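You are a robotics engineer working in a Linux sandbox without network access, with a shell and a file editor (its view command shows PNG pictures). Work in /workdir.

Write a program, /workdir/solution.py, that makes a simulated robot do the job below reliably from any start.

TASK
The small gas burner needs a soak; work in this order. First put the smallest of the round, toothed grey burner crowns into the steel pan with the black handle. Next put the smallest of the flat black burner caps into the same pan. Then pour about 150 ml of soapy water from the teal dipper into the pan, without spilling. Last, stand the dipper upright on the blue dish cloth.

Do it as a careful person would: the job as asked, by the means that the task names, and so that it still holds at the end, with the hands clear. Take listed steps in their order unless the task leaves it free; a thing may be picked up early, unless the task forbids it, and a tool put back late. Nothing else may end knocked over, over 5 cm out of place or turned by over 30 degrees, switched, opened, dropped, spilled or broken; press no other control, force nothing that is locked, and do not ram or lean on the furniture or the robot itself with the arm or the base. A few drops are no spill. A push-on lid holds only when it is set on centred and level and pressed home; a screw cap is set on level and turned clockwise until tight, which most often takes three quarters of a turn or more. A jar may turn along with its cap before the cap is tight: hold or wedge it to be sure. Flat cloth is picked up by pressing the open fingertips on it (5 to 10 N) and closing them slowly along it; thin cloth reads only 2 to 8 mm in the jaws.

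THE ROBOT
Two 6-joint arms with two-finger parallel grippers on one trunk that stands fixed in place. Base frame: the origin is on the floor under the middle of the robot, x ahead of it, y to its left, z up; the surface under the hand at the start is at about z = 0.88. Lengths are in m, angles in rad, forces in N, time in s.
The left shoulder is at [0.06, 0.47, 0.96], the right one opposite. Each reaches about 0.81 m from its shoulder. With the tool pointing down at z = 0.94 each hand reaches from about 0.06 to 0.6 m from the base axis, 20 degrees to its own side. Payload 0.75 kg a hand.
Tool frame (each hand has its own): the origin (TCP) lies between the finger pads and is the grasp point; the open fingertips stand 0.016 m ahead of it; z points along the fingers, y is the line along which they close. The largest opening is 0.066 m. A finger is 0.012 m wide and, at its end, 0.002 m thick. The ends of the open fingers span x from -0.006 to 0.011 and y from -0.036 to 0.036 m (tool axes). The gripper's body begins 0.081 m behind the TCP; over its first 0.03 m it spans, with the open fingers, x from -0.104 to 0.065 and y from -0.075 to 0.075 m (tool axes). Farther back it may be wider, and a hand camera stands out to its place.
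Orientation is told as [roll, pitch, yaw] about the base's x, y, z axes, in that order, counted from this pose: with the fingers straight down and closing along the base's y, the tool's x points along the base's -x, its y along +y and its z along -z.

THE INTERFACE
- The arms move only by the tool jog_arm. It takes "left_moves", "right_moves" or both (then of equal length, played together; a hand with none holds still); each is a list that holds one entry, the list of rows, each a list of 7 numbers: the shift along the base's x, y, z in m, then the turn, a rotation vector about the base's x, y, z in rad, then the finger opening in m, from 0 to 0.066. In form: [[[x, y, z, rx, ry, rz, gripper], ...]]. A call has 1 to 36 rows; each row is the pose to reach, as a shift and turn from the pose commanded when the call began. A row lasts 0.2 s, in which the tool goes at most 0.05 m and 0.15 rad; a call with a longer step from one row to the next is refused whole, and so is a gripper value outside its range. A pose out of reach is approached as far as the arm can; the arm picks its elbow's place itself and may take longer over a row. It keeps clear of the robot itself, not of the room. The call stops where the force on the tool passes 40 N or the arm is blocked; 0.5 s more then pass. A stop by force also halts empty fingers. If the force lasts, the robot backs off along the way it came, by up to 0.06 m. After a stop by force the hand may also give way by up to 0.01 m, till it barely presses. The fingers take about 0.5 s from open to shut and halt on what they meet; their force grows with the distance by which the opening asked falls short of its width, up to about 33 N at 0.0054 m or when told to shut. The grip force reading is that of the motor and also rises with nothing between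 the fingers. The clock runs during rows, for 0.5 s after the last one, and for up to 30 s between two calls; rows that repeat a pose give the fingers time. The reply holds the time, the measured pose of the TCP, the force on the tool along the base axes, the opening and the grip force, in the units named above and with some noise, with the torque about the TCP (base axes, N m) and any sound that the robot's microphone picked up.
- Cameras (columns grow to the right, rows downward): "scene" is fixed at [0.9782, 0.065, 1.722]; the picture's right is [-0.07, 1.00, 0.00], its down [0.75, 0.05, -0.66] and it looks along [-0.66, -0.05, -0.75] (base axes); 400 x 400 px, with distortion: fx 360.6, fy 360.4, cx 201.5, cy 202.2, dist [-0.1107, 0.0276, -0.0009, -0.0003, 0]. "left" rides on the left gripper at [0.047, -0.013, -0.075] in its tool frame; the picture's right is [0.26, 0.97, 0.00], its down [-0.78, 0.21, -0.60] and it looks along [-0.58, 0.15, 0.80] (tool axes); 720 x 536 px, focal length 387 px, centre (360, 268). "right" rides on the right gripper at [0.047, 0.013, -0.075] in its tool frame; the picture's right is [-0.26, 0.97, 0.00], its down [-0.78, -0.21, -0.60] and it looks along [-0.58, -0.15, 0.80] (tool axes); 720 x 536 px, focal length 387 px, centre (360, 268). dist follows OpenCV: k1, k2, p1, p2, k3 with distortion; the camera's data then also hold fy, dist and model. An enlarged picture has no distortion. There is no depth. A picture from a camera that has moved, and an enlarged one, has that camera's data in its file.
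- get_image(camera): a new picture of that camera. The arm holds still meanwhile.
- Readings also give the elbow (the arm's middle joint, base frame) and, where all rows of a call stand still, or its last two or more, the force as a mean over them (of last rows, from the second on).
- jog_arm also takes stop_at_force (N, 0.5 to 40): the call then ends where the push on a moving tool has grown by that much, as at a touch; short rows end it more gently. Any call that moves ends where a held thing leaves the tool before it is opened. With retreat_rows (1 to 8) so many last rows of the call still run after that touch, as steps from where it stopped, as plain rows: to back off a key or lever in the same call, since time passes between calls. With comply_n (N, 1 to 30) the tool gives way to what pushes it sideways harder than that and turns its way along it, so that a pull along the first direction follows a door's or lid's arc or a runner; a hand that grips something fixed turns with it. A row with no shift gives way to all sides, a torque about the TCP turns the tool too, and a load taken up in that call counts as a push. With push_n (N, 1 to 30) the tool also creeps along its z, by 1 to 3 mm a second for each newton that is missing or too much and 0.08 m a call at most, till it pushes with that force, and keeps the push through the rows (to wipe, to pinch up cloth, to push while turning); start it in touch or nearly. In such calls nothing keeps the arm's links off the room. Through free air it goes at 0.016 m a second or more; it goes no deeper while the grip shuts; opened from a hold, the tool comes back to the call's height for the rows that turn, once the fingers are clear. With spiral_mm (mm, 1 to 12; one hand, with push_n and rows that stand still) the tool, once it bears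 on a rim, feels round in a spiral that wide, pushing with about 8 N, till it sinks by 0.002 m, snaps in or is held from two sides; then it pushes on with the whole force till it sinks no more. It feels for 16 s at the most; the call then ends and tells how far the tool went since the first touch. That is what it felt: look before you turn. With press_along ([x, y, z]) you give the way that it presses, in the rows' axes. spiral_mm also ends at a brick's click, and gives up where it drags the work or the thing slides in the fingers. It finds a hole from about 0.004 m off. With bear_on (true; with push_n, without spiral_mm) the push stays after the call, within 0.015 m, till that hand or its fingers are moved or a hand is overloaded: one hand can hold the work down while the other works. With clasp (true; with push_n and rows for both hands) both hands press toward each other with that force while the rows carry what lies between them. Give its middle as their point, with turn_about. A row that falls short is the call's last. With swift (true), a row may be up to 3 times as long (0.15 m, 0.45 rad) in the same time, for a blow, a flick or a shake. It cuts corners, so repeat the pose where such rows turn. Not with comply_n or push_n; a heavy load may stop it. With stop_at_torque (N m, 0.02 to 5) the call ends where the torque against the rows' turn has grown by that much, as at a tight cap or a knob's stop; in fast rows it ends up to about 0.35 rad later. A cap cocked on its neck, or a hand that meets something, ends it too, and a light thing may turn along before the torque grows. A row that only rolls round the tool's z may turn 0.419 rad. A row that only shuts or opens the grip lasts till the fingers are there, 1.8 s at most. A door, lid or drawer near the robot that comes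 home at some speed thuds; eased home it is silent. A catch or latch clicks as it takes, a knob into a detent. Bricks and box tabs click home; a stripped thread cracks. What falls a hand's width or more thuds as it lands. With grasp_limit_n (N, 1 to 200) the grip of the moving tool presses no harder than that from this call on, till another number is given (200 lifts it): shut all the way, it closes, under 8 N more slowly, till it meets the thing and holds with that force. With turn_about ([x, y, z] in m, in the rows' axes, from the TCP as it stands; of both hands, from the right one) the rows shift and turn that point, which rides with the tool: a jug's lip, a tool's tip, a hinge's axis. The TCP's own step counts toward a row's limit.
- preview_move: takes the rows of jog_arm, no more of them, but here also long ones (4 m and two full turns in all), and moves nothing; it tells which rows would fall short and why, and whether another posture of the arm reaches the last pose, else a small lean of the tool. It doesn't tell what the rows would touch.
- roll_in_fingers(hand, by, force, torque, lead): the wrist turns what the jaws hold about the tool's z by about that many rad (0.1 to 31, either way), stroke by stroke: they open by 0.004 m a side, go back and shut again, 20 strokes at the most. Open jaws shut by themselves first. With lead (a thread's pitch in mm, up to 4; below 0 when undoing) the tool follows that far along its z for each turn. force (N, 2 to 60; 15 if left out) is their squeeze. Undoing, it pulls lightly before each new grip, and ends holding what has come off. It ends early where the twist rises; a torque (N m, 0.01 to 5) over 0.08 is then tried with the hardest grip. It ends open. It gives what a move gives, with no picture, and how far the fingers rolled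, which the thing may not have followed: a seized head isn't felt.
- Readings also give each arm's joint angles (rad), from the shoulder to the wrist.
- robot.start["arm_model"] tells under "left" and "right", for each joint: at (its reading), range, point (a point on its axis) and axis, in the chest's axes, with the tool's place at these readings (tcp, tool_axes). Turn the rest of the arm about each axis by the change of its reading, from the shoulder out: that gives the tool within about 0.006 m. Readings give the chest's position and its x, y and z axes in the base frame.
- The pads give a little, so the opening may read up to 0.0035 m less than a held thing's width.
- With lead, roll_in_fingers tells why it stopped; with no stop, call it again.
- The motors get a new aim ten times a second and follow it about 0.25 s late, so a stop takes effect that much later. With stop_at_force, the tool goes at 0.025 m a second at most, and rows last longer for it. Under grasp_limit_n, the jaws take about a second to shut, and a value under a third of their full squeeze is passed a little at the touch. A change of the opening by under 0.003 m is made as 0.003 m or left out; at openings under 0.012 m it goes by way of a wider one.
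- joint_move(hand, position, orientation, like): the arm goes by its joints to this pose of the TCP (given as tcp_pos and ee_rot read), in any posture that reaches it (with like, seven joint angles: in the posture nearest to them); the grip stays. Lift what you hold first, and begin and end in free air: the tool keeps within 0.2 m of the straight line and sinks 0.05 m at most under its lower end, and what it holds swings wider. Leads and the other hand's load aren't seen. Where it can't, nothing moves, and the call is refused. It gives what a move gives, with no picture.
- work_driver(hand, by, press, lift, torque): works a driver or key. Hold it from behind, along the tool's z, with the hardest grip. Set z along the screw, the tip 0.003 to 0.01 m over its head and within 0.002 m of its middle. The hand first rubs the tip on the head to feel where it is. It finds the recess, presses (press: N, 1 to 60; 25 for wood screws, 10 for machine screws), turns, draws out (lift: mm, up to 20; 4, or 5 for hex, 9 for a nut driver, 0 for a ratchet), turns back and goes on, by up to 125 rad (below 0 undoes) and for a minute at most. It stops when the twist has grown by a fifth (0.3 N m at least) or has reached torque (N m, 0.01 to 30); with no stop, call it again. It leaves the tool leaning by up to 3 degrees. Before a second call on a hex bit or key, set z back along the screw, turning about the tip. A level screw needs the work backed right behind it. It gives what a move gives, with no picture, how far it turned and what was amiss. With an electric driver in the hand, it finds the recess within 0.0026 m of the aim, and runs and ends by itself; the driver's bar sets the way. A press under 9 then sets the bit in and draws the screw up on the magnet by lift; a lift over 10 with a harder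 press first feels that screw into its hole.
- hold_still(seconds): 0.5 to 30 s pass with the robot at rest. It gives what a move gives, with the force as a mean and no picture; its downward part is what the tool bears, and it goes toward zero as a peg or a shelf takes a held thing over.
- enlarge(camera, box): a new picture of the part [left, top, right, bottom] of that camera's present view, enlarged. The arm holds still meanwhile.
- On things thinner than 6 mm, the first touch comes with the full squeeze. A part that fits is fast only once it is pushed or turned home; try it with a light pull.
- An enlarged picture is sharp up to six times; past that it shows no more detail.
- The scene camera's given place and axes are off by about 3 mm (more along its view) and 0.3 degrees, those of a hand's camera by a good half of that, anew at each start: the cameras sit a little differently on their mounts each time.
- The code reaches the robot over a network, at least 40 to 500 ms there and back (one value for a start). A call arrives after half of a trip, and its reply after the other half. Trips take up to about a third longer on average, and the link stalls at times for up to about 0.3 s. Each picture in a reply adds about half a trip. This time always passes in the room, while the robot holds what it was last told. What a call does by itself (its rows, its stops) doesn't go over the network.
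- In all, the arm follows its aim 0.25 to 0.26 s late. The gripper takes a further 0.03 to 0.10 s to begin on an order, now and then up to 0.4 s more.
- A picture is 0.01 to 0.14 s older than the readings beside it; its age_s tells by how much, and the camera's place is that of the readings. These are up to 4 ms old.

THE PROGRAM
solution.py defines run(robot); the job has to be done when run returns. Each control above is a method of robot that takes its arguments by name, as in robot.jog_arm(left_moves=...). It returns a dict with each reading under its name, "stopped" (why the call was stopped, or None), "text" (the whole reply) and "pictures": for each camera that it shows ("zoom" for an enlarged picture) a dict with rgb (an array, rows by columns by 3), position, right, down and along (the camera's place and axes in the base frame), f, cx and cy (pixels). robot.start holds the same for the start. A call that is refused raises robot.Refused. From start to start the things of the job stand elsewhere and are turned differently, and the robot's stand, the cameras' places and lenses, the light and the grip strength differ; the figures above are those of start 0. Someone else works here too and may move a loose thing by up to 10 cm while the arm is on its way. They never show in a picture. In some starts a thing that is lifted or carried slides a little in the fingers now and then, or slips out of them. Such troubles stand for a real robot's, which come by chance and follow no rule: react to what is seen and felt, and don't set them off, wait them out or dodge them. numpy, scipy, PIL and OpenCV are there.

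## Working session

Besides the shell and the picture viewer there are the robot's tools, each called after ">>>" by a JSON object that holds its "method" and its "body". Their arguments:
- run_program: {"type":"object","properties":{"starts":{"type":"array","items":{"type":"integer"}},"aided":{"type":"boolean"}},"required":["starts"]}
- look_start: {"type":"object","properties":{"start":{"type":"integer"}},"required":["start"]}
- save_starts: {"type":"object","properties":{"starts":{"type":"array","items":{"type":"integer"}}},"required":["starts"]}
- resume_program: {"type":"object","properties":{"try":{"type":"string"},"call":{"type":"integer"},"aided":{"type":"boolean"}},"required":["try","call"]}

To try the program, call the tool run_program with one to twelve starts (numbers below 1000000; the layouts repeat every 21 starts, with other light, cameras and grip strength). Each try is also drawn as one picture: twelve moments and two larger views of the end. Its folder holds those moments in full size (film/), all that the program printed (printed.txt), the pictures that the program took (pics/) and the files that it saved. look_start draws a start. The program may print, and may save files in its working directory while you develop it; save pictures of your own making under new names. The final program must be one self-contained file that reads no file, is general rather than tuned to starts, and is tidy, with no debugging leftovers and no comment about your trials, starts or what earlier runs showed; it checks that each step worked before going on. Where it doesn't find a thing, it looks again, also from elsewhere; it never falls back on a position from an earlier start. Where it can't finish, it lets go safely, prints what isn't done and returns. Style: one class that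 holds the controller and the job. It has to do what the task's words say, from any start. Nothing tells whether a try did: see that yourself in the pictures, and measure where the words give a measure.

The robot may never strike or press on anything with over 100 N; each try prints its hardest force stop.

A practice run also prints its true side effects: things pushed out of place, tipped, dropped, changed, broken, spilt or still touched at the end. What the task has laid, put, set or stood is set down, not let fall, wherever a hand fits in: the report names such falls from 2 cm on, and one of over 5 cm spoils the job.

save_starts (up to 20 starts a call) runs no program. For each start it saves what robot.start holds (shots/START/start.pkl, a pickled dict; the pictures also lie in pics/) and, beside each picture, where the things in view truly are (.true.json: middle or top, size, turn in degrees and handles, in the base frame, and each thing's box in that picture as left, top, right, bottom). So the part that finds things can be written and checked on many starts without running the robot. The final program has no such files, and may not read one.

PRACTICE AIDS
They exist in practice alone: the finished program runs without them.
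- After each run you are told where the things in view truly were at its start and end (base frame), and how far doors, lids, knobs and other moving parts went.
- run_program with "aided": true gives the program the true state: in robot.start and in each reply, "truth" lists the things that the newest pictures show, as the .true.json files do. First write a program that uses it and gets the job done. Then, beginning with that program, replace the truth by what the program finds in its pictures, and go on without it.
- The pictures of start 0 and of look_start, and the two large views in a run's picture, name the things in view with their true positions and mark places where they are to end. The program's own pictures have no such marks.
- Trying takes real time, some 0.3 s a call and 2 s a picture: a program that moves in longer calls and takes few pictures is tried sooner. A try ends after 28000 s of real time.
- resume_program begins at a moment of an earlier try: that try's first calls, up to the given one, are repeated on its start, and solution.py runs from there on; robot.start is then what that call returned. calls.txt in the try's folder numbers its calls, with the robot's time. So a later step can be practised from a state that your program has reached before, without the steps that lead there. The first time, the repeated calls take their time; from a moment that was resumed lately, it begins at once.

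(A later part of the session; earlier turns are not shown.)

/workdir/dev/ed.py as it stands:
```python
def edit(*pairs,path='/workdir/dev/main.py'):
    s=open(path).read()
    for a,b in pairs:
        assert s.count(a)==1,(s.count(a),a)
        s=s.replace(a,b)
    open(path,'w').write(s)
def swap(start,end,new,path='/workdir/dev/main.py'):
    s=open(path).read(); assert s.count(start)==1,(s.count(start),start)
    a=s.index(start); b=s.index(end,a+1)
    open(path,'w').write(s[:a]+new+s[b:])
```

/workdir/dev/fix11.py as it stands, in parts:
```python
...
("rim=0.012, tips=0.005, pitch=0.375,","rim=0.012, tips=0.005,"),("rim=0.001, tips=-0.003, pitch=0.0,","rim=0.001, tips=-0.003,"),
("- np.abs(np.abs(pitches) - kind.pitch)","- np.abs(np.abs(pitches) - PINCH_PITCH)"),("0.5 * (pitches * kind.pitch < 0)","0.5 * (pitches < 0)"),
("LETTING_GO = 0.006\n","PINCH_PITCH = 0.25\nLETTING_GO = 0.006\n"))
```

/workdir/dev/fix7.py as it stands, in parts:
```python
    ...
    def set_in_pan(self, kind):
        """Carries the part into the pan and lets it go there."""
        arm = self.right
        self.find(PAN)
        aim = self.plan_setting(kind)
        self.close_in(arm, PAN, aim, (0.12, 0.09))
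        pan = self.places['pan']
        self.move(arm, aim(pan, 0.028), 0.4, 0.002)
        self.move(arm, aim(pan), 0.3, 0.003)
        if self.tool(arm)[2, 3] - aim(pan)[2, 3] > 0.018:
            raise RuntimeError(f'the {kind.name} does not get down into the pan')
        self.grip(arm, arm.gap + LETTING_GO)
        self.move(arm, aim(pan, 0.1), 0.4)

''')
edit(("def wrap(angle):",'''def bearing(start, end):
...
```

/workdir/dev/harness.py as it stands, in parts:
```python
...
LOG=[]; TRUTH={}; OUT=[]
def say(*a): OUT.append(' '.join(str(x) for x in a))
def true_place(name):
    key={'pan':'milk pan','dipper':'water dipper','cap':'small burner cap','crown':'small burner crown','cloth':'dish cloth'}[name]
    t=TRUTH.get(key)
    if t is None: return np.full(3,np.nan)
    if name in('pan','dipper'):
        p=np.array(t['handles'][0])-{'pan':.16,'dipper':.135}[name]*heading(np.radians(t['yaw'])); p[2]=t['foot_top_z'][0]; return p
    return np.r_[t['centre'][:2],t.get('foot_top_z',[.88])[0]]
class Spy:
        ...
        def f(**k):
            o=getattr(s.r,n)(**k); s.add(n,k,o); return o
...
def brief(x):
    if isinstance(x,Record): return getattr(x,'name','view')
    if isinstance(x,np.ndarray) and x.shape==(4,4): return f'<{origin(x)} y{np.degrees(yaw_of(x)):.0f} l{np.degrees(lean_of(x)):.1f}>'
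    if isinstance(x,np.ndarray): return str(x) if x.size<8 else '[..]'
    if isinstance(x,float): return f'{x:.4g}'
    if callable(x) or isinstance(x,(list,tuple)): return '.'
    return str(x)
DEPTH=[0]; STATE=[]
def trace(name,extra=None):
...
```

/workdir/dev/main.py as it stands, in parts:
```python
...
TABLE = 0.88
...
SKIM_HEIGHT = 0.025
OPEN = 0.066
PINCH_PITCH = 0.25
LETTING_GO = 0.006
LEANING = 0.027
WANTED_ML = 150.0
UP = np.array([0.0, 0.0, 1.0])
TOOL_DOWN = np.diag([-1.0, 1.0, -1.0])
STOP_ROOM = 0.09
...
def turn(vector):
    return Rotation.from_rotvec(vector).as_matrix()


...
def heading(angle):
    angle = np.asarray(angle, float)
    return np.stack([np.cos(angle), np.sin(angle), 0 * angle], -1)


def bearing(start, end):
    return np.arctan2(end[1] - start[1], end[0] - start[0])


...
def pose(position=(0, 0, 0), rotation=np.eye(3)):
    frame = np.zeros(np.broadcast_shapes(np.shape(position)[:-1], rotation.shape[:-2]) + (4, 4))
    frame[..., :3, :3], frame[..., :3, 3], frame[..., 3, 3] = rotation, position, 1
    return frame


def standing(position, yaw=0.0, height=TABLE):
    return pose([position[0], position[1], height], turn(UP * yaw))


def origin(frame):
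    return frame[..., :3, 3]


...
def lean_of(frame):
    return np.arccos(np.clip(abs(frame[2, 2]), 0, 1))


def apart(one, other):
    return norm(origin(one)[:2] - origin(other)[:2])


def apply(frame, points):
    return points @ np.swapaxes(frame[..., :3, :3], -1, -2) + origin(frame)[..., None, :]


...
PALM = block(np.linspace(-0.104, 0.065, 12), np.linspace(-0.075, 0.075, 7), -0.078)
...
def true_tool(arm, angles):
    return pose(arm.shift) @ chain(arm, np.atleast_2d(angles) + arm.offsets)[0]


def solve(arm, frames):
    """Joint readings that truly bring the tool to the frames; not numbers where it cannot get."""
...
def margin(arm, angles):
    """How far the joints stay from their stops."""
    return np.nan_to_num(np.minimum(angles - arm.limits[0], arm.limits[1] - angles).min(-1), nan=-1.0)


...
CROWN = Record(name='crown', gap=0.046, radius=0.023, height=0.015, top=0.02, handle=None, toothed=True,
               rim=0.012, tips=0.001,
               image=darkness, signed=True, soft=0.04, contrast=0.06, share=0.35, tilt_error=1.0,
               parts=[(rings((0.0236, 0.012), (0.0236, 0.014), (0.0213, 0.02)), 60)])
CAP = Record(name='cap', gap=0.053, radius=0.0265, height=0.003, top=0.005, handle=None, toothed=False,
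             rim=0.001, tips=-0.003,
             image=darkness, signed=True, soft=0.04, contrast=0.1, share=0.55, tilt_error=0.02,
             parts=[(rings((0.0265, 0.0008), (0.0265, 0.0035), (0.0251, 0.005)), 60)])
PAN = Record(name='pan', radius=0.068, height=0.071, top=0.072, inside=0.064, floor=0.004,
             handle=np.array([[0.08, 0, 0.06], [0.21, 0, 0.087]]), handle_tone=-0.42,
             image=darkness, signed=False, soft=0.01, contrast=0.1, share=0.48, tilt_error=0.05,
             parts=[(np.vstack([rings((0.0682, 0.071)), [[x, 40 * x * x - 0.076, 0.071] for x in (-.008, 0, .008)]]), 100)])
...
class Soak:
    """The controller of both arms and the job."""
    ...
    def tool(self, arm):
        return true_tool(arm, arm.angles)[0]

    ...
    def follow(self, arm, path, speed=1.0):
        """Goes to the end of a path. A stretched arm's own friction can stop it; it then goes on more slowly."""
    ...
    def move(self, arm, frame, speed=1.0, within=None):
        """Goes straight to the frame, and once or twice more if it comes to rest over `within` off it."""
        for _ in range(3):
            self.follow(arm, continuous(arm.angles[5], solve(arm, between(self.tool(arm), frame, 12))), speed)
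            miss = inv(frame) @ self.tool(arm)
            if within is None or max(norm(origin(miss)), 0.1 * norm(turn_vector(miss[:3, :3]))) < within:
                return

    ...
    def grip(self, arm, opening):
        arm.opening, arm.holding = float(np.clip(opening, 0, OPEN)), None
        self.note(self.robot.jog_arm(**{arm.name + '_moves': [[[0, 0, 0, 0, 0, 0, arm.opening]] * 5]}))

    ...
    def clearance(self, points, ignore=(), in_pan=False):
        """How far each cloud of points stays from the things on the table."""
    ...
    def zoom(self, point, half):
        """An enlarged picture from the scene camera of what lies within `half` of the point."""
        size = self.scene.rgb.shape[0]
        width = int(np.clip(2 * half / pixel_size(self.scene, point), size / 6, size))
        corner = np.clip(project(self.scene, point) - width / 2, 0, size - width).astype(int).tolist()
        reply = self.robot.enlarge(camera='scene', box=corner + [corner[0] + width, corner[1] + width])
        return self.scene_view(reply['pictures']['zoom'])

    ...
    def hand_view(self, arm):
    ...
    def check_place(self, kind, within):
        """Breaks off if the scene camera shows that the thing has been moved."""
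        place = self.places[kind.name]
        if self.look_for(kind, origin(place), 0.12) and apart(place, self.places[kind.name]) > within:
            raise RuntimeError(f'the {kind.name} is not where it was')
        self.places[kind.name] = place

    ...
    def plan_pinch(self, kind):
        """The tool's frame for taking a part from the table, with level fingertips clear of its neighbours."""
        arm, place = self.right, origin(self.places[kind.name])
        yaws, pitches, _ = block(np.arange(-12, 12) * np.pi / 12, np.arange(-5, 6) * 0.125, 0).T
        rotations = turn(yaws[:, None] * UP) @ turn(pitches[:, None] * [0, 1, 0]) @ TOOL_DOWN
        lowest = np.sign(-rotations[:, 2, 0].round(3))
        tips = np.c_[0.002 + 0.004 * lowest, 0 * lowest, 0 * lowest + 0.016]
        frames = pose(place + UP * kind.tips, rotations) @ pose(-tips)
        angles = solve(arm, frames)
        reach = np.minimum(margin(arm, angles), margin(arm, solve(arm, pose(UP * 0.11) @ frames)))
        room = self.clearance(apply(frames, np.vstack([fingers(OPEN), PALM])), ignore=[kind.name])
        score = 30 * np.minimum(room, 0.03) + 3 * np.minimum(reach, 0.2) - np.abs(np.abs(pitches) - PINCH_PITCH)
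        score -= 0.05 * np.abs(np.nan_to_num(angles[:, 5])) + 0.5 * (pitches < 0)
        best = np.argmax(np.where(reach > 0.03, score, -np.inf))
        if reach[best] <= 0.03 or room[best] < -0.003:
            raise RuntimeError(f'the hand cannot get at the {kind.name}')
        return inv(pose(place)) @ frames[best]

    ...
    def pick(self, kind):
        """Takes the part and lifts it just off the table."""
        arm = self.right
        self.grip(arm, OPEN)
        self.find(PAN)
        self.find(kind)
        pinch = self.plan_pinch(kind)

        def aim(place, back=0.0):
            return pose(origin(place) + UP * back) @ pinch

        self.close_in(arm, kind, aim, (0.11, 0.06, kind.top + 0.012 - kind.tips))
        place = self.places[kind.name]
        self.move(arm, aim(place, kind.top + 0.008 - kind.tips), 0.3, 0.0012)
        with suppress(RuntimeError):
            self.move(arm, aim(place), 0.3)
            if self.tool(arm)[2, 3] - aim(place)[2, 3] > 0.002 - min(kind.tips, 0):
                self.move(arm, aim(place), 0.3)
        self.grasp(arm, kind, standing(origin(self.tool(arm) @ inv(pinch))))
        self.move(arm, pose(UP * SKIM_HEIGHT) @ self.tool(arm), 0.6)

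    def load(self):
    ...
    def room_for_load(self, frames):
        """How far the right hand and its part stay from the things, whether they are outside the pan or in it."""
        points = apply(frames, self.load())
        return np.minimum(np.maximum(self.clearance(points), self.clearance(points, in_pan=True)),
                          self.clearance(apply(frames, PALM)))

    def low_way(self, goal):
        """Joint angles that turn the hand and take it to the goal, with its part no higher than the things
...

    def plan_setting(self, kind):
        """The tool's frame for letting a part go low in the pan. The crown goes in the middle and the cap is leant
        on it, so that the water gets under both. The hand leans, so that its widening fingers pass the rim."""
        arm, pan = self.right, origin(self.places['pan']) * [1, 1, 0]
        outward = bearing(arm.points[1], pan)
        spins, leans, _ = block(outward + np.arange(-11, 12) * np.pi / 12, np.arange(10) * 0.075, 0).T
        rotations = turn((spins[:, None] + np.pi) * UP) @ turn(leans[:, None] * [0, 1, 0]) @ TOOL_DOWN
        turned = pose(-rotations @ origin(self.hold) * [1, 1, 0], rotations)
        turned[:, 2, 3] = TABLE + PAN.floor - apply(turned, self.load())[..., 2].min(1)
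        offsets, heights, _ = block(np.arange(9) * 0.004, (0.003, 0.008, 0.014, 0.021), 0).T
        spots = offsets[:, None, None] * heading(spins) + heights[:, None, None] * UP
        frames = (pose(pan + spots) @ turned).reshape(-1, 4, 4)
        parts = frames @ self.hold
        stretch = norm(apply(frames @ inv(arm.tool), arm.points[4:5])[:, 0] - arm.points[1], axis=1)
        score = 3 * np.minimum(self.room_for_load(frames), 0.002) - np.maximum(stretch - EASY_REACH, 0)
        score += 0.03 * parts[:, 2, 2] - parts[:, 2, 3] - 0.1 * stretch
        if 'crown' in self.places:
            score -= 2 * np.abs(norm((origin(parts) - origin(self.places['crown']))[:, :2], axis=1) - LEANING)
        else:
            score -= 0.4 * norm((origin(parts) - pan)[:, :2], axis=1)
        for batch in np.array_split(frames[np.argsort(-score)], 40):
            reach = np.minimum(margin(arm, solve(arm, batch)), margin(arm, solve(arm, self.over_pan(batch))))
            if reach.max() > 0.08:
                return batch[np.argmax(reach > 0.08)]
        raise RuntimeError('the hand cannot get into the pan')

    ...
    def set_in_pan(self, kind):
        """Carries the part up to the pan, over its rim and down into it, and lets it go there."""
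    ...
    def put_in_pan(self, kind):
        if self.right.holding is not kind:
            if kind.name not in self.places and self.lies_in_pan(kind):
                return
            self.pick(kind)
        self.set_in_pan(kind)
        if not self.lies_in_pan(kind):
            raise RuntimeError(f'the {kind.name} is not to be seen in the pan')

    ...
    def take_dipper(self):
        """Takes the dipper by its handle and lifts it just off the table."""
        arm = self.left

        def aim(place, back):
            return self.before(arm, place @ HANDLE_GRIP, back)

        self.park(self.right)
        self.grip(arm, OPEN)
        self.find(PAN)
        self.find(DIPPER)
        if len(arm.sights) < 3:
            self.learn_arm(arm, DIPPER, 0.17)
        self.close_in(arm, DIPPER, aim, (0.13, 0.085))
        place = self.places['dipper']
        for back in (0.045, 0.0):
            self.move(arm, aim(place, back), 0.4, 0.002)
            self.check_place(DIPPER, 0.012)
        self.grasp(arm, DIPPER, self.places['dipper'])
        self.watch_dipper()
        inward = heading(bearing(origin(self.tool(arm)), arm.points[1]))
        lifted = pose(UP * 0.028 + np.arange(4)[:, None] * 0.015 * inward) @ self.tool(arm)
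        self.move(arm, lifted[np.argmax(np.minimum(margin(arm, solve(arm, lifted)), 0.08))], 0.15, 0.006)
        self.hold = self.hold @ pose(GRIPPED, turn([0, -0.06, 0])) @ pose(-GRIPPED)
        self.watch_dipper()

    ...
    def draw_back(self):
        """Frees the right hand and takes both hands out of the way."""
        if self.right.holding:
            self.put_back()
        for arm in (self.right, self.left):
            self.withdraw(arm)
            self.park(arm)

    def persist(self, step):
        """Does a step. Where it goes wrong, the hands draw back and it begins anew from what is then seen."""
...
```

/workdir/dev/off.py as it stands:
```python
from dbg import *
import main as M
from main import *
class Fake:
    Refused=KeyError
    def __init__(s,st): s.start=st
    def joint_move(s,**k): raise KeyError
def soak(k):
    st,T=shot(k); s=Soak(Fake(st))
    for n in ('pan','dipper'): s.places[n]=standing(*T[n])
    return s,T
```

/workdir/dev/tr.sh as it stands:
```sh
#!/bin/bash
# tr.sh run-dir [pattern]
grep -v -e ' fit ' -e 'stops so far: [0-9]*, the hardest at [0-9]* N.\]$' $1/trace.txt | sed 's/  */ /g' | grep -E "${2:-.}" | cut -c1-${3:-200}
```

View /tmp/m.png

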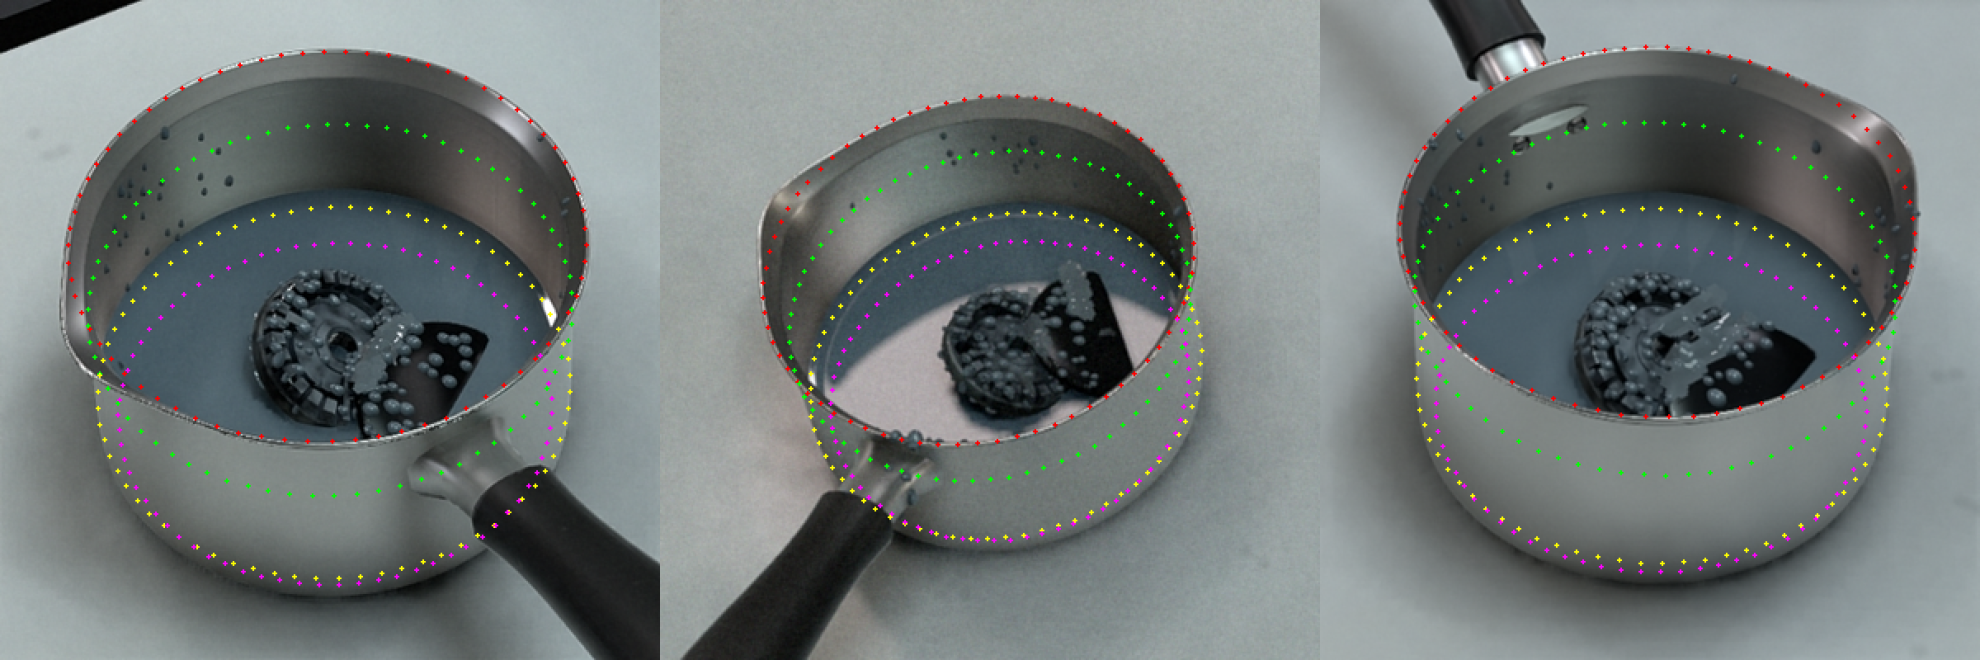

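```bash
cd /workdir/dev; cp main.py main_v5.py; cat > fix13.py <<'E'
from ed import *
edit(
("PINCH_PITCH = 0.25\n",""),
("LEANING = 0.027\n","LEANING = 0.027\nPROPPED_TILT = 1.05\nDEEPER = 0.012\n"),
("rim=0.012, tips=0.001,","rim=0.012, tips=0.001, pitch=0.25,"),
("rim=0.001, tips=-0.003,","rim=0.001, tips=-0.003, pitch=0.375,"),
("inside=0.064, floor=0.004,","inside=0.064, outside=0.0655, floor=0.004,"),
("np.abs(np.abs(pitches) - PINCH_PITCH)","np.abs(np.abs(pitches) - kind.pitch)"),
('''    def plan_setting(self, kind):''','''    def plan_propping(self):
        """The tool's frames before and at the place where the cap in the hand stands on its edge against the pan's
        outer wall, or None if the hand cannot bring it there."""
        arm, pan = self.right, origin(self.places['pan'])
        pitch = np.arcsin(self.hold[0, 2]) - PROPPED_TILT
        tilted = pose(rotation=turn([0, pitch, 0]) @ TOOL_DOWN)
        cap = apply(tilted @ self.hold, CAP.parts[0][0])
        tilted[:3, 3] = -PAN.outside - 0.002 - cap[:, 0].max(), 0, -cap[:, 2].min()
        sides = np.arange(-8, 9) * 0.2
        around = pose(np.r_[pan[:2], TABLE], turn((bearing(arm.points[1], pan) + sides[:, None]) * UP))
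        frames = np.stack([around @ pose((-0.04, 0, SKIM_HEIGHT)) @ tilted, around @ tilted], 1)
        reach = margin(arm, solve(arm, frames)).reshape(-1, 2).min(1)
        room = self.clearance(apply(frames, PALM)).min(1)
        good = (reach > 0.08) & (room > 0.01) & (pitch > -0.85)
        score = 5 * np.minimum(reach, 0.3) + 30 * np.minimum(room, 0.025) - 0.5 * np.abs(sides)
        return frames[np.argmax(np.where(good, score, -np.inf))] if good.any() else None

    def take_deeper(self):
        """A flat cap comes off the table by the very fingertips. To hold it safely over the pan's rim,
        the hand props it against the pan and takes it anew."""
        arm, frames = self.right, self.plan_propping()
        if frames is None:
            return
        before, propped = frames
        taken, place = arm.taken, propped @ self.hold
        self.follow(arm, self.low_way(before)[0], 1.4)
        self.check_place(PAN, 0.006)
        self.move(arm, pose(0.2 * (origin(before) - origin(propped))) @ propped, 0.4, 0.002)
        self.move(arm, propped, 0.3, 0.002)
        self.places['cap'] = standing(origin(place))
        self.grip(arm, arm.gap + LETTING_GO)
        self.move(arm, pose(DEEPER * 0.55 * (propped[:3, 2] - UP)) @ propped, 0.3, 0.003)
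        self.grasp(arm, CAP, place)
        arm.taken = taken
        self.move(arm, before, 0.6)

    def plan_setting(self, kind):'''),
("""            self.pick(kind)
        self.set_in_pan(kind)""","""            self.pick(kind)
            if kind is CAP:
                self.take_deeper()
        self.set_in_pan(kind)"""),
)
E
python fix13.py
cat >> harness.py <<'E'
def capstate(s,*a):
    t=TRUTH.get('small burner cap',{}); o=LOG[-1][2]
    if 'centre' not in t: return ''
    c=np.array(t['centre']); p=true_place('pan'); e=origin(s.places['pan'])-p if 'pan' in s.places else 0*p
    return f"cap tilt {t.get('tilt')} r {norm((c-p)[:2])*1e3:.1f} z {(c[2]-.88)*1e3:.1f} in tool {(apply(inv(s.tool(s.right)),(c+e*[1,1,0])[None])[0]*1e3).round(1)} gap {s.right.gap}"
trace('take_deeper',capstate); trace('plan_propping',lambda s,r:brief(r[1]) if r is not None else '')
for n in ('grip','move'):
    def wrapit(n=n,f=getattr(Soak,n)):
        def g(s,arm,*a):
            r=f(s,arm,*a)
            if arm is s.right and sys._getframe(1).f_code.co_name=='take_deeper': say(' '*DEPTH[0],'   #',n,capstate(s))
            return r
        setattr(Soak,n,g)
    wrapit()
import sys
E
cat > exp_parts.py <<'E'
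def experiment(s):
    s.persist(s.survey); s.persist(lambda:s.put_in_pan(CROWN)); s.persist(lambda:s.put_in_pan(CAP))
    s.draw_back(); s.zoom(origin(s.places['pan'])+UP*.03,.09)
_grasp=Soak.grasp
def grasp(s,arm,kind,place):
    if lean_of(place)>.5: s.hand_view(arm); s.zoom(origin(place),.07)
    return _grasp(s,arm,kind,place)
Soak.grasp=grasp
E
cat t15.py | head -30
cat > t45.py <<'E'
from off import *
import sys
for k in range(21):
    s,T=soak(k); s.places['cap']=standing(T['cap'][0]); a=s.right
    pinch=s.plan_pinch(CAP); f=pose(T['cap'][0])@pinch; s.hold=inv(f)@s.places['cap']; a.holding=CAP; a.gap=.0525; del s.places['cap']
    a.angles=solve(a,pose(UP*.025)@f)[0]; q0=a.angles
    fr=s.plan_propping()
    if fr is None: print(k,'none',np.arcsin(s.hold[0,2])); continue
    path,low=s.low_way(fr[0]); z=true_tool(a,path)[:,2,3]-.88
    q=solve(a,fr[1])[0]; place=fr[1]@s.hold
    s.hold=inv(pose(DEEPER*.55*(fr[1][:3,2]-UP))@fr[1])@place; s.places['crown']=standing(T['pan'][0],height=.884)
    st=s.plan_setting(CAP); q2=solve(a,st)[0]; c=st@s.hold; a.angles=solve(a,fr[0])[0]
    p2,low2=s.low_way(pose(.7*(origin(s.places['pan'])-origin(c))*[1,1,0]+UP*.03)@st); z2=true_tool(a,p2)[:,2,3]-.88
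    print(k,f'pitch {np.arcsin((inv(f)[:3,:3]@UP)[0]):.2f} roll {q0[5]:.1f} {q[5]:.1f} {q2[5]:.1f} m {margin(a,q):.2f} zmax {z.max():.3f} | set z {c[2,3]-.88:.3f} tilt {np.degrees(lean_of(c)):.0f} lean {np.degrees(lean_of(st)):.0f} r {apart(c,s.places["pan"]):.3f} room {s.room_for_load(st):.3f} low {low2}/{len(p2)} z {z2[:low2].max():.3f} {z2.max():.3f}', 'hold',(origin(s.hold)*1e3).round())
E
python t45.py
```

```text
from off import *
import time,sys
for k in map(int,sys.argv[1:]):
    s,T=soak(k); a=s.right; out=[]; t0=time.time()
    for n in('crown','cap'):
        if n in T: s.places[n]=standing(T[n][0])
    for kind in (CROWN,CAP):
        P=s.places[kind.name]; pin=s.plan_pinch(kind); tool=pose(origin(P))@pin; s.hold=inv(tool)@P; del s.places[kind.name]; a.gap=kind.gap; a.holding=kind
        a.angles=solve(a,pose(UP*.025)@tool)[0]
        G=s.plan_setting(kind); obj=G@s.hold; r=s.room_for_load(G)
        sep=apart(obj,s.places['crown']) if kind is CAP else 0
        mid=(origin(s.places['pan'])-origin(obj))*[1,1,0]
        path,low=s.low_way(pose(.7*mid+UP*.03)@G)
        fr=true_tool(a,path); o=origin(fr@s.hold)
        dense=true_tool(a,np.vstack([np.linspace(x,y,5) for x,y in zip(path,path[1:])]))
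        s_=s.room_for_load(dense)
        out.append(f"p{np.degrees(np.arcsin(tool[2,0])):.0f} at {((origin(obj)-origin(s.places['pan']))*1000).round()} L{np.degrees(lean_of(G)):.0f} tilt {np.degrees(lean_of(obj)):.0f} room {1000*r:.0f} sep {1000*sep:.0f} n{len(path)} low{low} hop {norm(np.diff(o[low:],axis=0),axis=1).sum():.2f} top {o[:,2].max()-.88:.3f} end {o[-1,2]-.884:.3f} wayroom {1000*s_.min():.0f} q3 {path[:,2].min():.2f} roll {path[0,5]:.1f}>{path[-1,5]:.1f}")
        s.places[kind.name]=standing(origin(obj),0,.884)
    print(k,' | '.join(out))
0 pitch 0.38 roll 0.8 -0.0 2.8 m 0.89 zmax 0.057 | set z 0.026 tilt 0 lean 21 r 0.024 room 0.001 low 25/51 z 0.058 0.116 hold [-5. -0.  1.]
1 pitch 0.38 roll 1.2 0.0 -2.8 m 0.96 zmax 0.105 | set z 0.026 tilt 0 lean 21 r 0.024 room 0.001 low 25/51 z 0.058 0.116 hold [-5.  0.  1.]
2 pitch 0.38 roll 0.7 -0.0 -2.8 m 0.96 zmax 0.057 | set z 0.026 tilt 0 lean 21 r 0.024 room 0.001 low 25/51 z 0.058 0.116 hold [-5. -0.  1.]
3 pitch 0.38 roll 0.2 -0.0 -2.8 m 0.96 zmax 0.057 | set z 0.026 tilt 0 lean 21 r 0.024 room 0.001 low 26/51 z 0.058 0.116 hold [-5.  0.  1.]
4 pitch 0.37 roll -0.0 -0.0 2.8 m 0.95 zmax 0.057 | set z 0.026 tilt 0 lean 21 r 0.024 room 0.001 low 25/51 z 0.058 0.116 hold [-5. -0.  1.]
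5 pitch 0.37 roll -0.1 -0.0 -2.8 m 0.96 zmax 0.057 | set z 0.026 tilt 0 lean 21 r 0.024 room 0.001 low 26/51 z 0.058 0.116 hold [-5.  0.  1.]
6 pitch 0.37 roll 0.9 -0.0 -2.8 m 0.77 zmax 0.057 | set z 0.031 tilt 9 lean 30 r 0.024 room 0.001 low 25/51 z 0.058 0.116 hold [-5.  0.  1.]
7 pitch 0.37 roll 0.5 -0.0 -2.8 m 0.88 zmax 0.057 | set z 0.026 tilt 0 lean 21 r 0.024 room 0.001 low 25/51 z 0.058 0.116 hold [-5. -0.  1.]
8 pitch 0.37 roll 0.8 -0.0 2.8 m 0.96 zmax 0.057 | set z 0.026 tilt 0 lean 21 r 0.024 room 0.001 low 25/51 z 0.058 0.116 hold [-5. -0.  1.]
9 pitch 0.38 roll 1.2 -0.0 -2.8 m 0.96 zmax 0.079 | set z 0.026 tilt 0 lean 21 r 0.024 room 0.001 low 25/51 z 0.058 0.116 hold [-5. -0.  1.]
10 pitch 0.38 roll 0.3 -0.0 2.8 m 0.96 zmax 0.057 | set z 0.026 tilt 0 lean 21 r 0.024 room 0.001 low 26/51 z 0.058 0.116 hold [-5.  0.  1.]
11 pitch 0.38 roll 0.4 -0.0 2.8 m 0.96 zmax 0.057 | set z 0.026 tilt 0 lean 21 r 0.024 room 0.001 low 25/51 z 0.058 0.116 hold [-5. -0.  1.]
12 pitch 0.37 roll -0.6 -1.3 2.2 m 0.93 zmax 0.057 | set z 0.026 tilt 0 lean 21 r 0.024 room 0.001 low 26/51 z 0.058 0.116 hold [-5.  0.  1.]
13 pitch 0.38 roll 0.6 -0.0 2.8 m 0.96 zmax 0.057 | set z 0.026 tilt 0 lean 21 r 0.024 room 0.001 low 25/51 z 0.058 0.116 hold [-5.  0.  1.]
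14 pitch 0.38 roll 0.2 -0.0 -2.8 m 0.96 zmax 0.057 | set z 0.026 tilt 0 lean 21 r 0.024 room 0.001 low 26/51 z 0.058 0.116 hold [-5. -0.  1.]
15 pitch 0.37 roll -0.5 -0.0 2.8 m 0.77 zmax 0.062 | set z 0.031 tilt 9 lean 30 r 0.024 room 0.001 low 25/51 z 0.058 0.116 hold [-5. -0.  1.]
16 pitch 0.37 roll 0.1 -0.0 2.8 m 0.87 zmax 0.057 | set z 0.026 tilt 0 lean 21 r 0.024 room 0.001 low 25/51 z 0.058 0.116 hold [-5.  0.  1.]
17 pitch 0.37 roll -0.0 -0.0 2.8 m 0.96 zmax 0.057 | set z 0.026 tilt 0 lean 21 r 0.024 room 0.001 low 26/51 z 0.058 0.116 hold [-5. -0.  1.]
18 pitch 0.38 roll 0.7 -0.0 -2.8 m 0.87 zmax 0.057 | set z 0.026 tilt 0 lean 21 r 0.024 room 0.001 low 25/51 z 0.058 0.116 hold [-5. -0.  1.]
19 pitch 0.38 roll 1.3 -0.0 -2.8 m 0.88 zmax 0.105 | set z 0.026 tilt 0 lean 21 r 0.024 room 0.001 low 25/51 z 0.058 0.116 hold [-5.  0.  1.]
20 pitch 0.37 roll 1.3 -0.0 2.8 m 0.81 zmax 0.057 | set z 0.026 tilt 0 lean 21 r 0.024 room 0.001 low 26/51 z 0.058 0.116 hold [-5.  0.  1.]
```

```bash
cd /workdir/dev; cat > fix14.py <<'E'
from ed import *
edit(
("""        self.move(arm, pose(UP * SKIM_HEIGHT) @ self.tool(arm), 0.6)
""","""        pan = self.places['pan']
        away = max(0, 0.145 - apart(pan, place)) * heading(bearing(origin(pan), origin(place)))
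        self.lift(arm, UP * SKIM_HEIGHT + np.array([[0], [0.5], [1]])[::-1] * away, 0.6)

    def lift(self, arm, shifts, speed, within=None):
        \"\"\"Shifts the hand by the first of the shifts that the arm makes with ease.\"\"\"
        lifted = pose(shifts) @ self.tool(arm)
        self.move(arm, lifted[np.argmax(np.minimum(margin(arm, solve(arm, lifted)), 0.08))], speed, within)
""".replace("np.array([[0], [0.5], [1]])[::-1]","np.array([[1], [0.5], [0]])")),
("""        lifted = pose(UP * 0.028 + np.arange(4)[:, None] * 0.015 * inward) @ self.tool(arm)
        self.move(arm, lifted[np.argmax(np.minimum(margin(arm, solve(arm, lifted)), 0.08))], 0.15, 0.006)
""","""        self.lift(arm, UP * 0.028 + np.arange(4)[:, None] * 0.015 * inward, 0.15, 0.006)
"""),
("pose((-0.04, 0, SKIM_HEIGHT))","pose((-0.045, 0, SKIM_HEIGHT))"),
("30 * np.minimum(room, 0.025) - 0.5 * np.abs(sides)","30 * np.minimum(room, 0.025) - 0.2 * np.abs(sides)\n        score -= 5 * norm(origin(frames[:, 0]) - origin(self.tool(arm)), axis=1)"),
)
E
python fix14.py; sed -i 's/a.angles=solve(a,pose(UP\*.025)@f)\[0\]/P=s.places["pan"]; a.angles=solve(a,pose(UP*.025+max(0,.145-apart(P,f))*heading(bearing(origin(P),origin(f))))@f)[0]/' t45.py; python t45.py | cut -c1-120; cat main.py harness.py exp_parts.py > ../solution.py
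```

```text
0 pitch 0.38 roll 0.8 -0.8 2.8 m 0.88 zmax 0.057 | set z 0.026 tilt 0 lean 21 r 0.024 room 0.001 low 26/51 z 0.058 0.118
1 pitch 0.38 roll 1.2 -1.6 -2.8 m 0.72 zmax 0.057 | set z 0.026 tilt 0 lean 21 r 0.024 room 0.001 low 25/51 z 0.058 0.12
2 pitch 0.38 roll 0.7 -1.5 -2.8 m 0.83 zmax 0.057 | set z 0.026 tilt 0 lean 21 r 0.024 room 0.001 low 25/51 z 0.058 0.12
3 pitch 0.38 roll 0.2 -1.2 -2.8 m 0.91 zmax 0.057 | set z 0.026 tilt 0 lean 21 r 0.024 room 0.001 low 25/51 z 0.058 0.12
4 pitch 0.37 roll -0.0 -1.2 2.8 m 0.88 zmax 0.057 | set z 0.026 tilt 0 lean 21 r 0.024 room 0.001 low 25/51 z 0.058 0.12
5 pitch 0.37 roll -0.1 -1.2 -2.8 m 0.91 zmax 0.057 | set z 0.026 tilt 0 lean 21 r 0.024 room 0.001 low 25/51 z 0.058 0.1
6 pitch 0.37 roll 0.9 -1.3 -2.8 m 0.61 zmax 0.057 | set z 0.031 tilt 9 lean 30 r 0.024 room 0.001 low 25/51 z 0.058 0.12
7 pitch 0.37 roll 0.5 -1.1 -2.8 m 0.80 zmax 0.057 | set z 0.026 tilt 0 lean 21 r 0.024 room 0.001 low 24/51 z 0.058 0.12
8 pitch 0.37 roll 0.8 -1.6 2.8 m 0.72 zmax 0.057 | set z 0.026 tilt 0 lean 21 r 0.024 room 0.001 low 25/51 z 0.058 0.121
9 pitch 0.38 roll 1.2 -1.6 -2.8 m 0.72 zmax 0.057 | set z 0.026 tilt 0 lean 21 r 0.024 room 0.001 low 25/51 z 0.058 0.12
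10 pitch 0.38 roll 0.3 -0.8 2.8 m 0.96 zmax 0.057 | set z 0.026 tilt 0 lean 21 r 0.024 room 0.001 low 26/51 z 0.058 0.11
11 pitch 0.38 roll 0.4 -1.6 2.8 m 0.72 zmax 0.057 | set z 0.026 tilt 0 lean 21 r 0.024 room 0.001 low 25/51 z 0.058 0.12
12 pitch 0.37 roll -0.6 -1.8 2.2 m 0.69 zmax 0.057 | set z 0.026 tilt 0 lean 21 r 0.024 room 0.001 low 26/51 z 0.058 0.1
13 pitch 0.38 roll 0.6 -1.6 2.8 m 0.72 zmax 0.057 | set z 0.026 tilt 0 lean 21 r 0.024 room 0.001 low 25/51 z 0.058 0.12
14 pitch 0.38 roll 0.2 -1.5 -2.8 m 0.83 zmax 0.057 | set z 0.026 tilt 0 lean 21 r 0.024 room 0.001 low 25/51 z 0.058 0.1
15 pitch 0.37 roll -0.5 -1.0 2.8 m 0.69 zmax 0.063 | set z 0.031 tilt 9 lean 30 r 0.024 room 0.001 low 25/51 z 0.058 0.1
16 pitch 0.37 roll 0.1 -0.7 2.8 m 0.85 zmax 0.057 | set z 0.026 tilt 0 lean 21 r 0.024 room 0.001 low 26/51 z 0.058 0.11
17 pitch 0.37 roll -0.0 -1.2 2.8 m 0.91 zmax 0.057 | set z 0.026 tilt 0 lean 21 r 0.024 room 0.001 low 25/51 z 0.058 0.1
18 pitch 0.38 roll 0.7 -1.4 -2.8 m 0.72 zmax 0.057 | set z 0.026 tilt 0 lean 21 r 0.024 room 0.001 low 25/51 z 0.058 0.1
19 pitch 0.38 roll 1.3 -1.6 -2.8 m 0.48 zmax 0.057 | set z 0.026 tilt 0 lean 21 r 0.024 room 0.001 low 25/51 z 0.058 0.1
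20 pitch 0.37 roll 1.3 -1.5 2.8 m 0.92 zmax 0.057 | set z 0.026 tilt 0 lean 21 r 0.024 room 0.001 low 25/51 z 0.058 0.12
```

>>> {"method": "run_program", "body": {"starts": [58,62,63,67], "aided": true}}

```text
start 58: the program ran to its end; ended at 758 s after 302 calls; force stops 0; side effects: none; picture: runs/027_start58/film.png
truly, at the start (base frame, m): small burner crown middle [0.453, -0.209, 0.89], turned -130.0 degrees; milk pan middle [0.362, 0.016, 0.929], turned 170.0 degrees; small burner cap middle [0.369, -0.238, 0.882], turned -103.0 degrees; water dipper middle [0.352, 0.355, 0.925], turned 74.0 degrees; dish cloth middle [0.628, 0.163, 0.881], its own corners [[0.521, 0.259, 0.881], [0.529, 0.063, 0.881], [0.728, 0.07, 0.881], [0.72, 0.267, 0.881]], 100% lying open
truly, at the end (base frame, m): small burner crown middle [0.437, 0.005, 0.895], turned 91.0 degrees; milk pan middle [0.362, 0.018, 0.929], turned 171.0 degrees; small burner cap middle [0.456, 0.047, 0.91], turned -38.0 degrees; water dipper middle [0.352, 0.355, 0.925], turned 74.0 degrees; dish cloth middle [0.628, 0.163, 0.881], its own corners [[0.521, 0.259, 0.881], [0.529, 0.063, 0.881], [0.728, 0.07, 0.881], [0.72, 0.267, 0.881]], 100% lying open; wok burner ring middle [0.615, -0.478, 0.883], turned -90.0 degrees; top drawer middle [0.467, 0.425, 0.756], slid to 0.0 (shut 0.0, open 0.475)
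truly, parts that move: top drawer slides from 0 (shut) to 475 (open) mm: 0 at the start, 0 to 0 on the way, 0 at the end
Trying again: the cap slipped out of the hand.
Trying again: the fingers missed the cap.
Trying again: the fingers missed the cap.
Trying again: the fingers missed the cap.
Trying again: the cap is not to be seen in the pan.
ion.py", line 811, in pick
    self.find(kind)
    ~~~~~~~~~^^^^^^
  File "solution.py", line 1278, in g
    try: r=f(s,*a,**k)
           ~^^^^^^^^^^
  File "solution.py", line 679, in find
    raise RuntimeError(f'the {kind.name} is nowhere to be seen')
RuntimeError: the cap is nowhere to be seen

start 62: the program ran to its end; ended at 666 s after 295 calls; force stops 0; side effects: none; picture: runs/027_start62/film.png
truly, at the start (base frame, m): small burner crown middle [0.426, -0.32, 0.89], turned 123.0 degrees; milk pan middle [0.482, -0.081, 0.929], turned 3.0 degrees; small burner cap middle [0.403, -0.22, 0.882], turned -134.0 degrees; water dipper middle [0.427, 0.167, 0.925], turned -93.0 degrees; dish cloth middle [0.628, 0.113, 0.881], its own corners [[0.521, 0.21, 0.881], [0.529, 0.013, 0.881], [0.728, 0.02, 0.881], [0.72, 0.217, 0.881]], 100% lying open; washing up bowl middle [0.685, 0.505, 0.955], turned 0.0 degrees
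truly, at the end (base frame, m): small burner crown middle [0.41, -0.069, 0.895], turned -13.0 degrees; milk pan middle [0.485, -0.074, 0.929], turned 0.0 degrees; water dipper middle [0.427, 0.167, 0.925], turned -93.0 degrees; dish cloth middle [0.628, 0.113, 0.881], its own corners [[0.521, 0.21, 0.881], [0.529, 0.013, 0.881], [0.728, 0.02, 0.881], [0.72, 0.217, 0.881]], 100% lying open; wok burner ring middle [0.615, -0.528, 0.883], turned -90.0 degrees; soap bar middle [0.659, -0.357, 0.893], turned -36.0 degrees; wok burner crown middle [0.672, -0.253, 0.891], turned -90.0 degrees; large burner cap middle [0.738, -0.513, 0.882], turned -90.0 degrees; large burner crown middle [0.795, -0.406, 0.889], turned -153.0 degrees; steel wool scourer middle [0.786, -0.318, 0.896]; scouring sponge middle [0.774, -0.224, 0.89]; medium burner cap middle [0.809, -0.562, 0.882], turned -90.0 degrees
truly, parts that move: top drawer slides from 0 (shut) to 475 (open) mm: 0 at the start, 0 to 0 on the way, 0 at the end
Trying again: the pan is not where it was.
Trying again: the cap slipped out of the hand.
Trying again: the cap slipped out of the hand.
Trying again: the cap is nowhere to be seen.
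Trying again: the cap is nowhere to be seen.
ion.py", line 811, in pick
    self.find(kind)
    ~~~~~~~~~^^^^^^
  File "solution.py", line 1278, in g
    try: r=f(s,*a,**k)
           ~^^^^^^^^^^
  File "solution.py", line 679, in find
    raise RuntimeError(f'the {kind.name} is nowhere to be seen')
RuntimeError: the cap is nowhere to be seen

start 63: the program ran to its end; ended at 286 s after 127 calls; force stops 0; side effects: none; picture: runs/027_start63/film.png
truly, at the start (base frame, m): small burner crown middle [0.314, -0.317, 0.89], turned 63.0 degrees; milk pan middle [0.342, -0.009, 0.929], turned -171.0 degrees; small burner cap middle [0.344, -0.175, 0.882], turned -70.0 degrees; water dipper middle [0.38, 0.265, 0.925], turned 96.0 degrees; dish cloth middle [0.628, 0.113, 0.881], its own corners [[0.521, 0.209, 0.881], [0.529, 0.013, 0.881], [0.728, 0.02, 0.881], [0.72, 0.217, 0.881]], 100% lying open
truly, at the end (base frame, m): small burner crown middle [0.42, 0.006, 0.897], turned -74.0 degrees; milk pan middle [0.343, -0.008, 0.929], turned -171.0 degrees; small burner cap middle [0.43, 0.034, 0.897], turned -166.0 degrees; water dipper middle [0.38, 0.265, 0.925], turned 96.0 degrees; dish cloth middle [0.628, 0.113, 0.881], its own corners [[0.521, 0.209, 0.881], [0.529, 0.013, 0.881], [0.728, 0.02, 0.881], [0.72, 0.217, 0.881]], 100% lying open; top drawer middle [0.467, 0.375, 0.756], slid to 0.0 (shut 0.0, open 0.475); wok burner ring middle [0.615, -0.528, 0.883], turned -90.0 degrees
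truly, parts that move: top drawer slides from 0 (shut) to 475 (open) mm: 0 at the start, 0 to 0 on the way, 0 at the end
Trying again: the cap slipped out of the hand.

start 67: the program ran to its end; ended at 260 s after 108 calls; force stops 0; side effects: none; picture: runs/027_start67/film.png
truly, at the start (base frame, m): small burner crown middle [0.473, -0.207, 0.89], turned -62.0 degrees; milk pan middle [0.353, -0.044, 0.929], turned -170.0 degrees; small burner cap middle [0.4, -0.295, 0.882], turned 19.0 degrees; water dipper middle [0.362, 0.16, 0.925], turned -177.0 degrees; dish cloth middle [0.628, 0.113, 0.881], its own corners [[0.521, 0.209, 0.881], [0.529, 0.013, 0.881], [0.728, 0.02, 0.881], [0.72, 0.217, 0.881]], 100% lying open
truly, at the end (base frame, m): small burner crown middle [0.429, -0.031, 0.897], turned 23.0 degrees; milk pan middle [0.353, -0.044, 0.929], turned -170.0 degrees; small burner cap middle [0.43, 0.001, 0.896], turned -115.0 degrees; water dipper middle [0.362, 0.16, 0.925], turned -177.0 degrees; dish cloth middle [0.628, 0.113, 0.881], its own corners [[0.521, 0.209, 0.881], [0.529, 0.013, 0.881], [0.728, 0.02, 0.881], [0.72, 0.217, 0.881]], 100% lying open; top drawer middle [0.467, 0.375, 0.756], slid to 0.0 (shut 0.0, open 0.475); wok burner ring middle [0.615, -0.528, 0.883], turned -90.0 degrees
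truly, parts that move: top drawer slides from 0 (shut) to 475 (open) mm: 0 at the start, 0 to 0 on the way, 0 at the end
Trying again: the crown is not where it was.
```

```bash
cd /workdir/dev; for s in 58 62 63 67; do echo == $s; ./tr.sh ../runs/027_start$s '#|take_deeper|!! the cap slip' 130 | grep -v put_in_pan | head -24; done
```

```text
== 58
 # move cap tilt 61 r 92.6 z 28.0 in tool [ 0.9 0.2 16. ] gap 0.0525
 # move cap tilt 57 r 82.8 z 24.0 in tool [ 0.5 1.4 15.8] gap 0.0525
 # grip cap tilt 0 r 91.7 z 2.0 in tool [13.1 -1.7 23.5] gap 0.0588
 # move cap tilt 0 r 91.7 z 2.0 in tool [17. 2.2 15.4] gap 0.0588
 # move cap tilt 0 r 143.6 z 33.0 in tool [16.8 0.9 15.5] gap 0.0511
 [72-83 t194 c0.4] take_deeper() -> None cap tilt 0 r 143.6 z 33.0 in tool [16.8 0.9 15.5] gap 0.0511
 [84-85 t205] set_in_pan(cap) !! the cap slipped out of the hand
 # move cap tilt 60 r 93.8 z 28.0 in tool [-0.2 0.2 16. ] gap 0.0525
 # move cap tilt 60 r 83.2 z 24.0 in tool [ 0. 1.2 16.1] gap 0.0525
 # grip cap tilt 0 r 90.2 z 2.0 in tool [ 9.7 0.6 26.1] gap 0.0585
 # move cap tilt 0 r 88.7 z 2.0 in tool [13.7 4.2 18. ] gap 0.0585
 [119-132 t333] take_deeper() !! the fingers missed the cap
 # move cap tilt 60 r 92.7 z 29.0 in tool [-1.7 0.9 15.6] gap 0.0525
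 # move cap tilt 60 r 83.3 z 24.0 in tool [-2.2 0.7 15.6] gap 0.0525
 # grip cap tilt 0 r 92.3 z 2.0 in tool [18.8 -2.5 26.6] gap 0.0585
 # move cap tilt 1 r 90.9 z 3.0 in tool [14.1 -3.9 16.6] gap 0.0585
 [154-166 t422] take_deeper() !! the fingers missed the cap
 # move cap tilt 59 r 92.6 z 27.0 in tool [-1.8 1.1 16.2] gap 0.0525
 # move cap tilt 60 r 81.2 z 24.0 in tool [-2.4 0.7 15.8] gap 0.0525
 # grip cap tilt 0 r 93.1 z 2.0 in tool [17.2 2.7 31.1] gap 0.0585
 # move cap tilt 0 r 93.1 z 2.0 in tool [15.3 1.4 19.1] gap 0.0585
 [187-199 t501] take_deeper() !! the fingers missed the cap
 # move cap tilt 60 r 93.1 z 27.0 in tool [-1.3 0.9 16.6] gap 0.0525
 # move cap tilt 45 r 84.1 z 21.0 in tool [-2. 0.9 16.5] gap 0.0525
== 62
 # move cap tilt 60 r 87.5 z 28.0 in tool [-2.8 1.3 15.9] gap 0.0522
 # move cap tilt 57 r 82.5 z 24.0 in tool [ 1. 3.1 12.3] gap 0.0522
 # grip cap tilt 56 r 85.2 z 24.0 in tool [2.1 3. 8.9] gap 0.0581
 # move cap tilt 56 r 85.2 z 24.0 in tool [-2.6 0.9 -1.1] gap 0.0581
 # move cap tilt 56 r 134.6 z 60.0 in tool [-3. 2.6 -1.4] gap 0.051
 [66-77 t181 c0.5] take_deeper() -> None cap tilt 56 r 134.6 z 60.0 in tool [-3. 2.6 -1.4] gap 0.051
 [101-101 t253] take_deeper() !! the cap slipped out of the hand
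 # move cap tilt 60 r 90.2 z 28.0 in tool [-1.5 1.9 14.9] gap 0.0525
 # move cap tilt 58 r 83.7 z 24.0 in tool [ 0.5 1.4 11.7] gap 0.0523
 # grip cap tilt 58 r 83.7 z 24.0 in tool [ 1.9 2.2 10.6] gap 0.0582
 # move cap tilt 58 r 83.9 z 24.0 in tool [-3.7 2. -0.1] gap 0.0582
 # move cap tilt 57 r 132.4 z 59.0 in tool [-4.7 1.8 0.7] gap 0.0509
 [131-143 t359 c0.6] take_deeper() -> None cap tilt 57 r 132.4 z 59.0 in tool [-4.7 1.8 0.7] gap 0.0509
 [144-147 t379] set_in_pan(cap) !! the cap slipped out of the hand
== 63
 [68-68 t141] move(right, <[ 0.3481 -0.1741 0.9214] y165 l21.9>, 0.6, None) !! the cap slipped out of the hand
 [54-68 t141] pick(cap) !! the cap slipped out of the hand
 # move cap tilt 60 r 91.7 z 28.0 in tool [-1.3 1.4 14.6] gap 0.0524
 # move cap tilt 56 r 80.1 z 23.0 in tool [ 0.2 2.2 16.2] gap 0.0524
 # grip cap tilt 56 r 80.1 z 23.0 in tool [-4.9 0.5 13.4] gap 0.0583
 # move cap tilt 56 r 80.1 z 23.0 in tool [-6.7 0.4 4.7] gap 0.0583
 # move cap tilt 56 r 127.5 z 60.0 in tool [-7.8 1.5 3.5] gap 0.0511
 [98-109 t231 c0.7] take_deeper() -> None cap tilt 56 r 127.5 z 60.0 in tool [-7.8 1.5 3.5] gap 0.0511
== 67
 # move cap tilt 61 r 88.8 z 28.0 in tool [-2.3 -1. 13.5] gap 0.0525
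 # move cap tilt 60 r 80.0 z 24.0 in tool [-3.7 -0.7 13. ] gap 0.0525
 # grip cap tilt 59 r 80.0 z 24.0 in tool [-4.5 -0.4 13.2] gap 0.0585
 # move cap tilt 59 r 80.0 z 24.0 in tool [-6.7 -0.6 2.1] gap 0.0585
 # move cap tilt 59 r 130.3 z 57.0 in tool [-5.2 0. 2. ] gap 0.0517
 [80-91 t205 c0.5] take_deeper() -> None cap tilt 59 r 130.3 z 57.0 in tool [-5.2 0. 2. ] gap 0.0517
```

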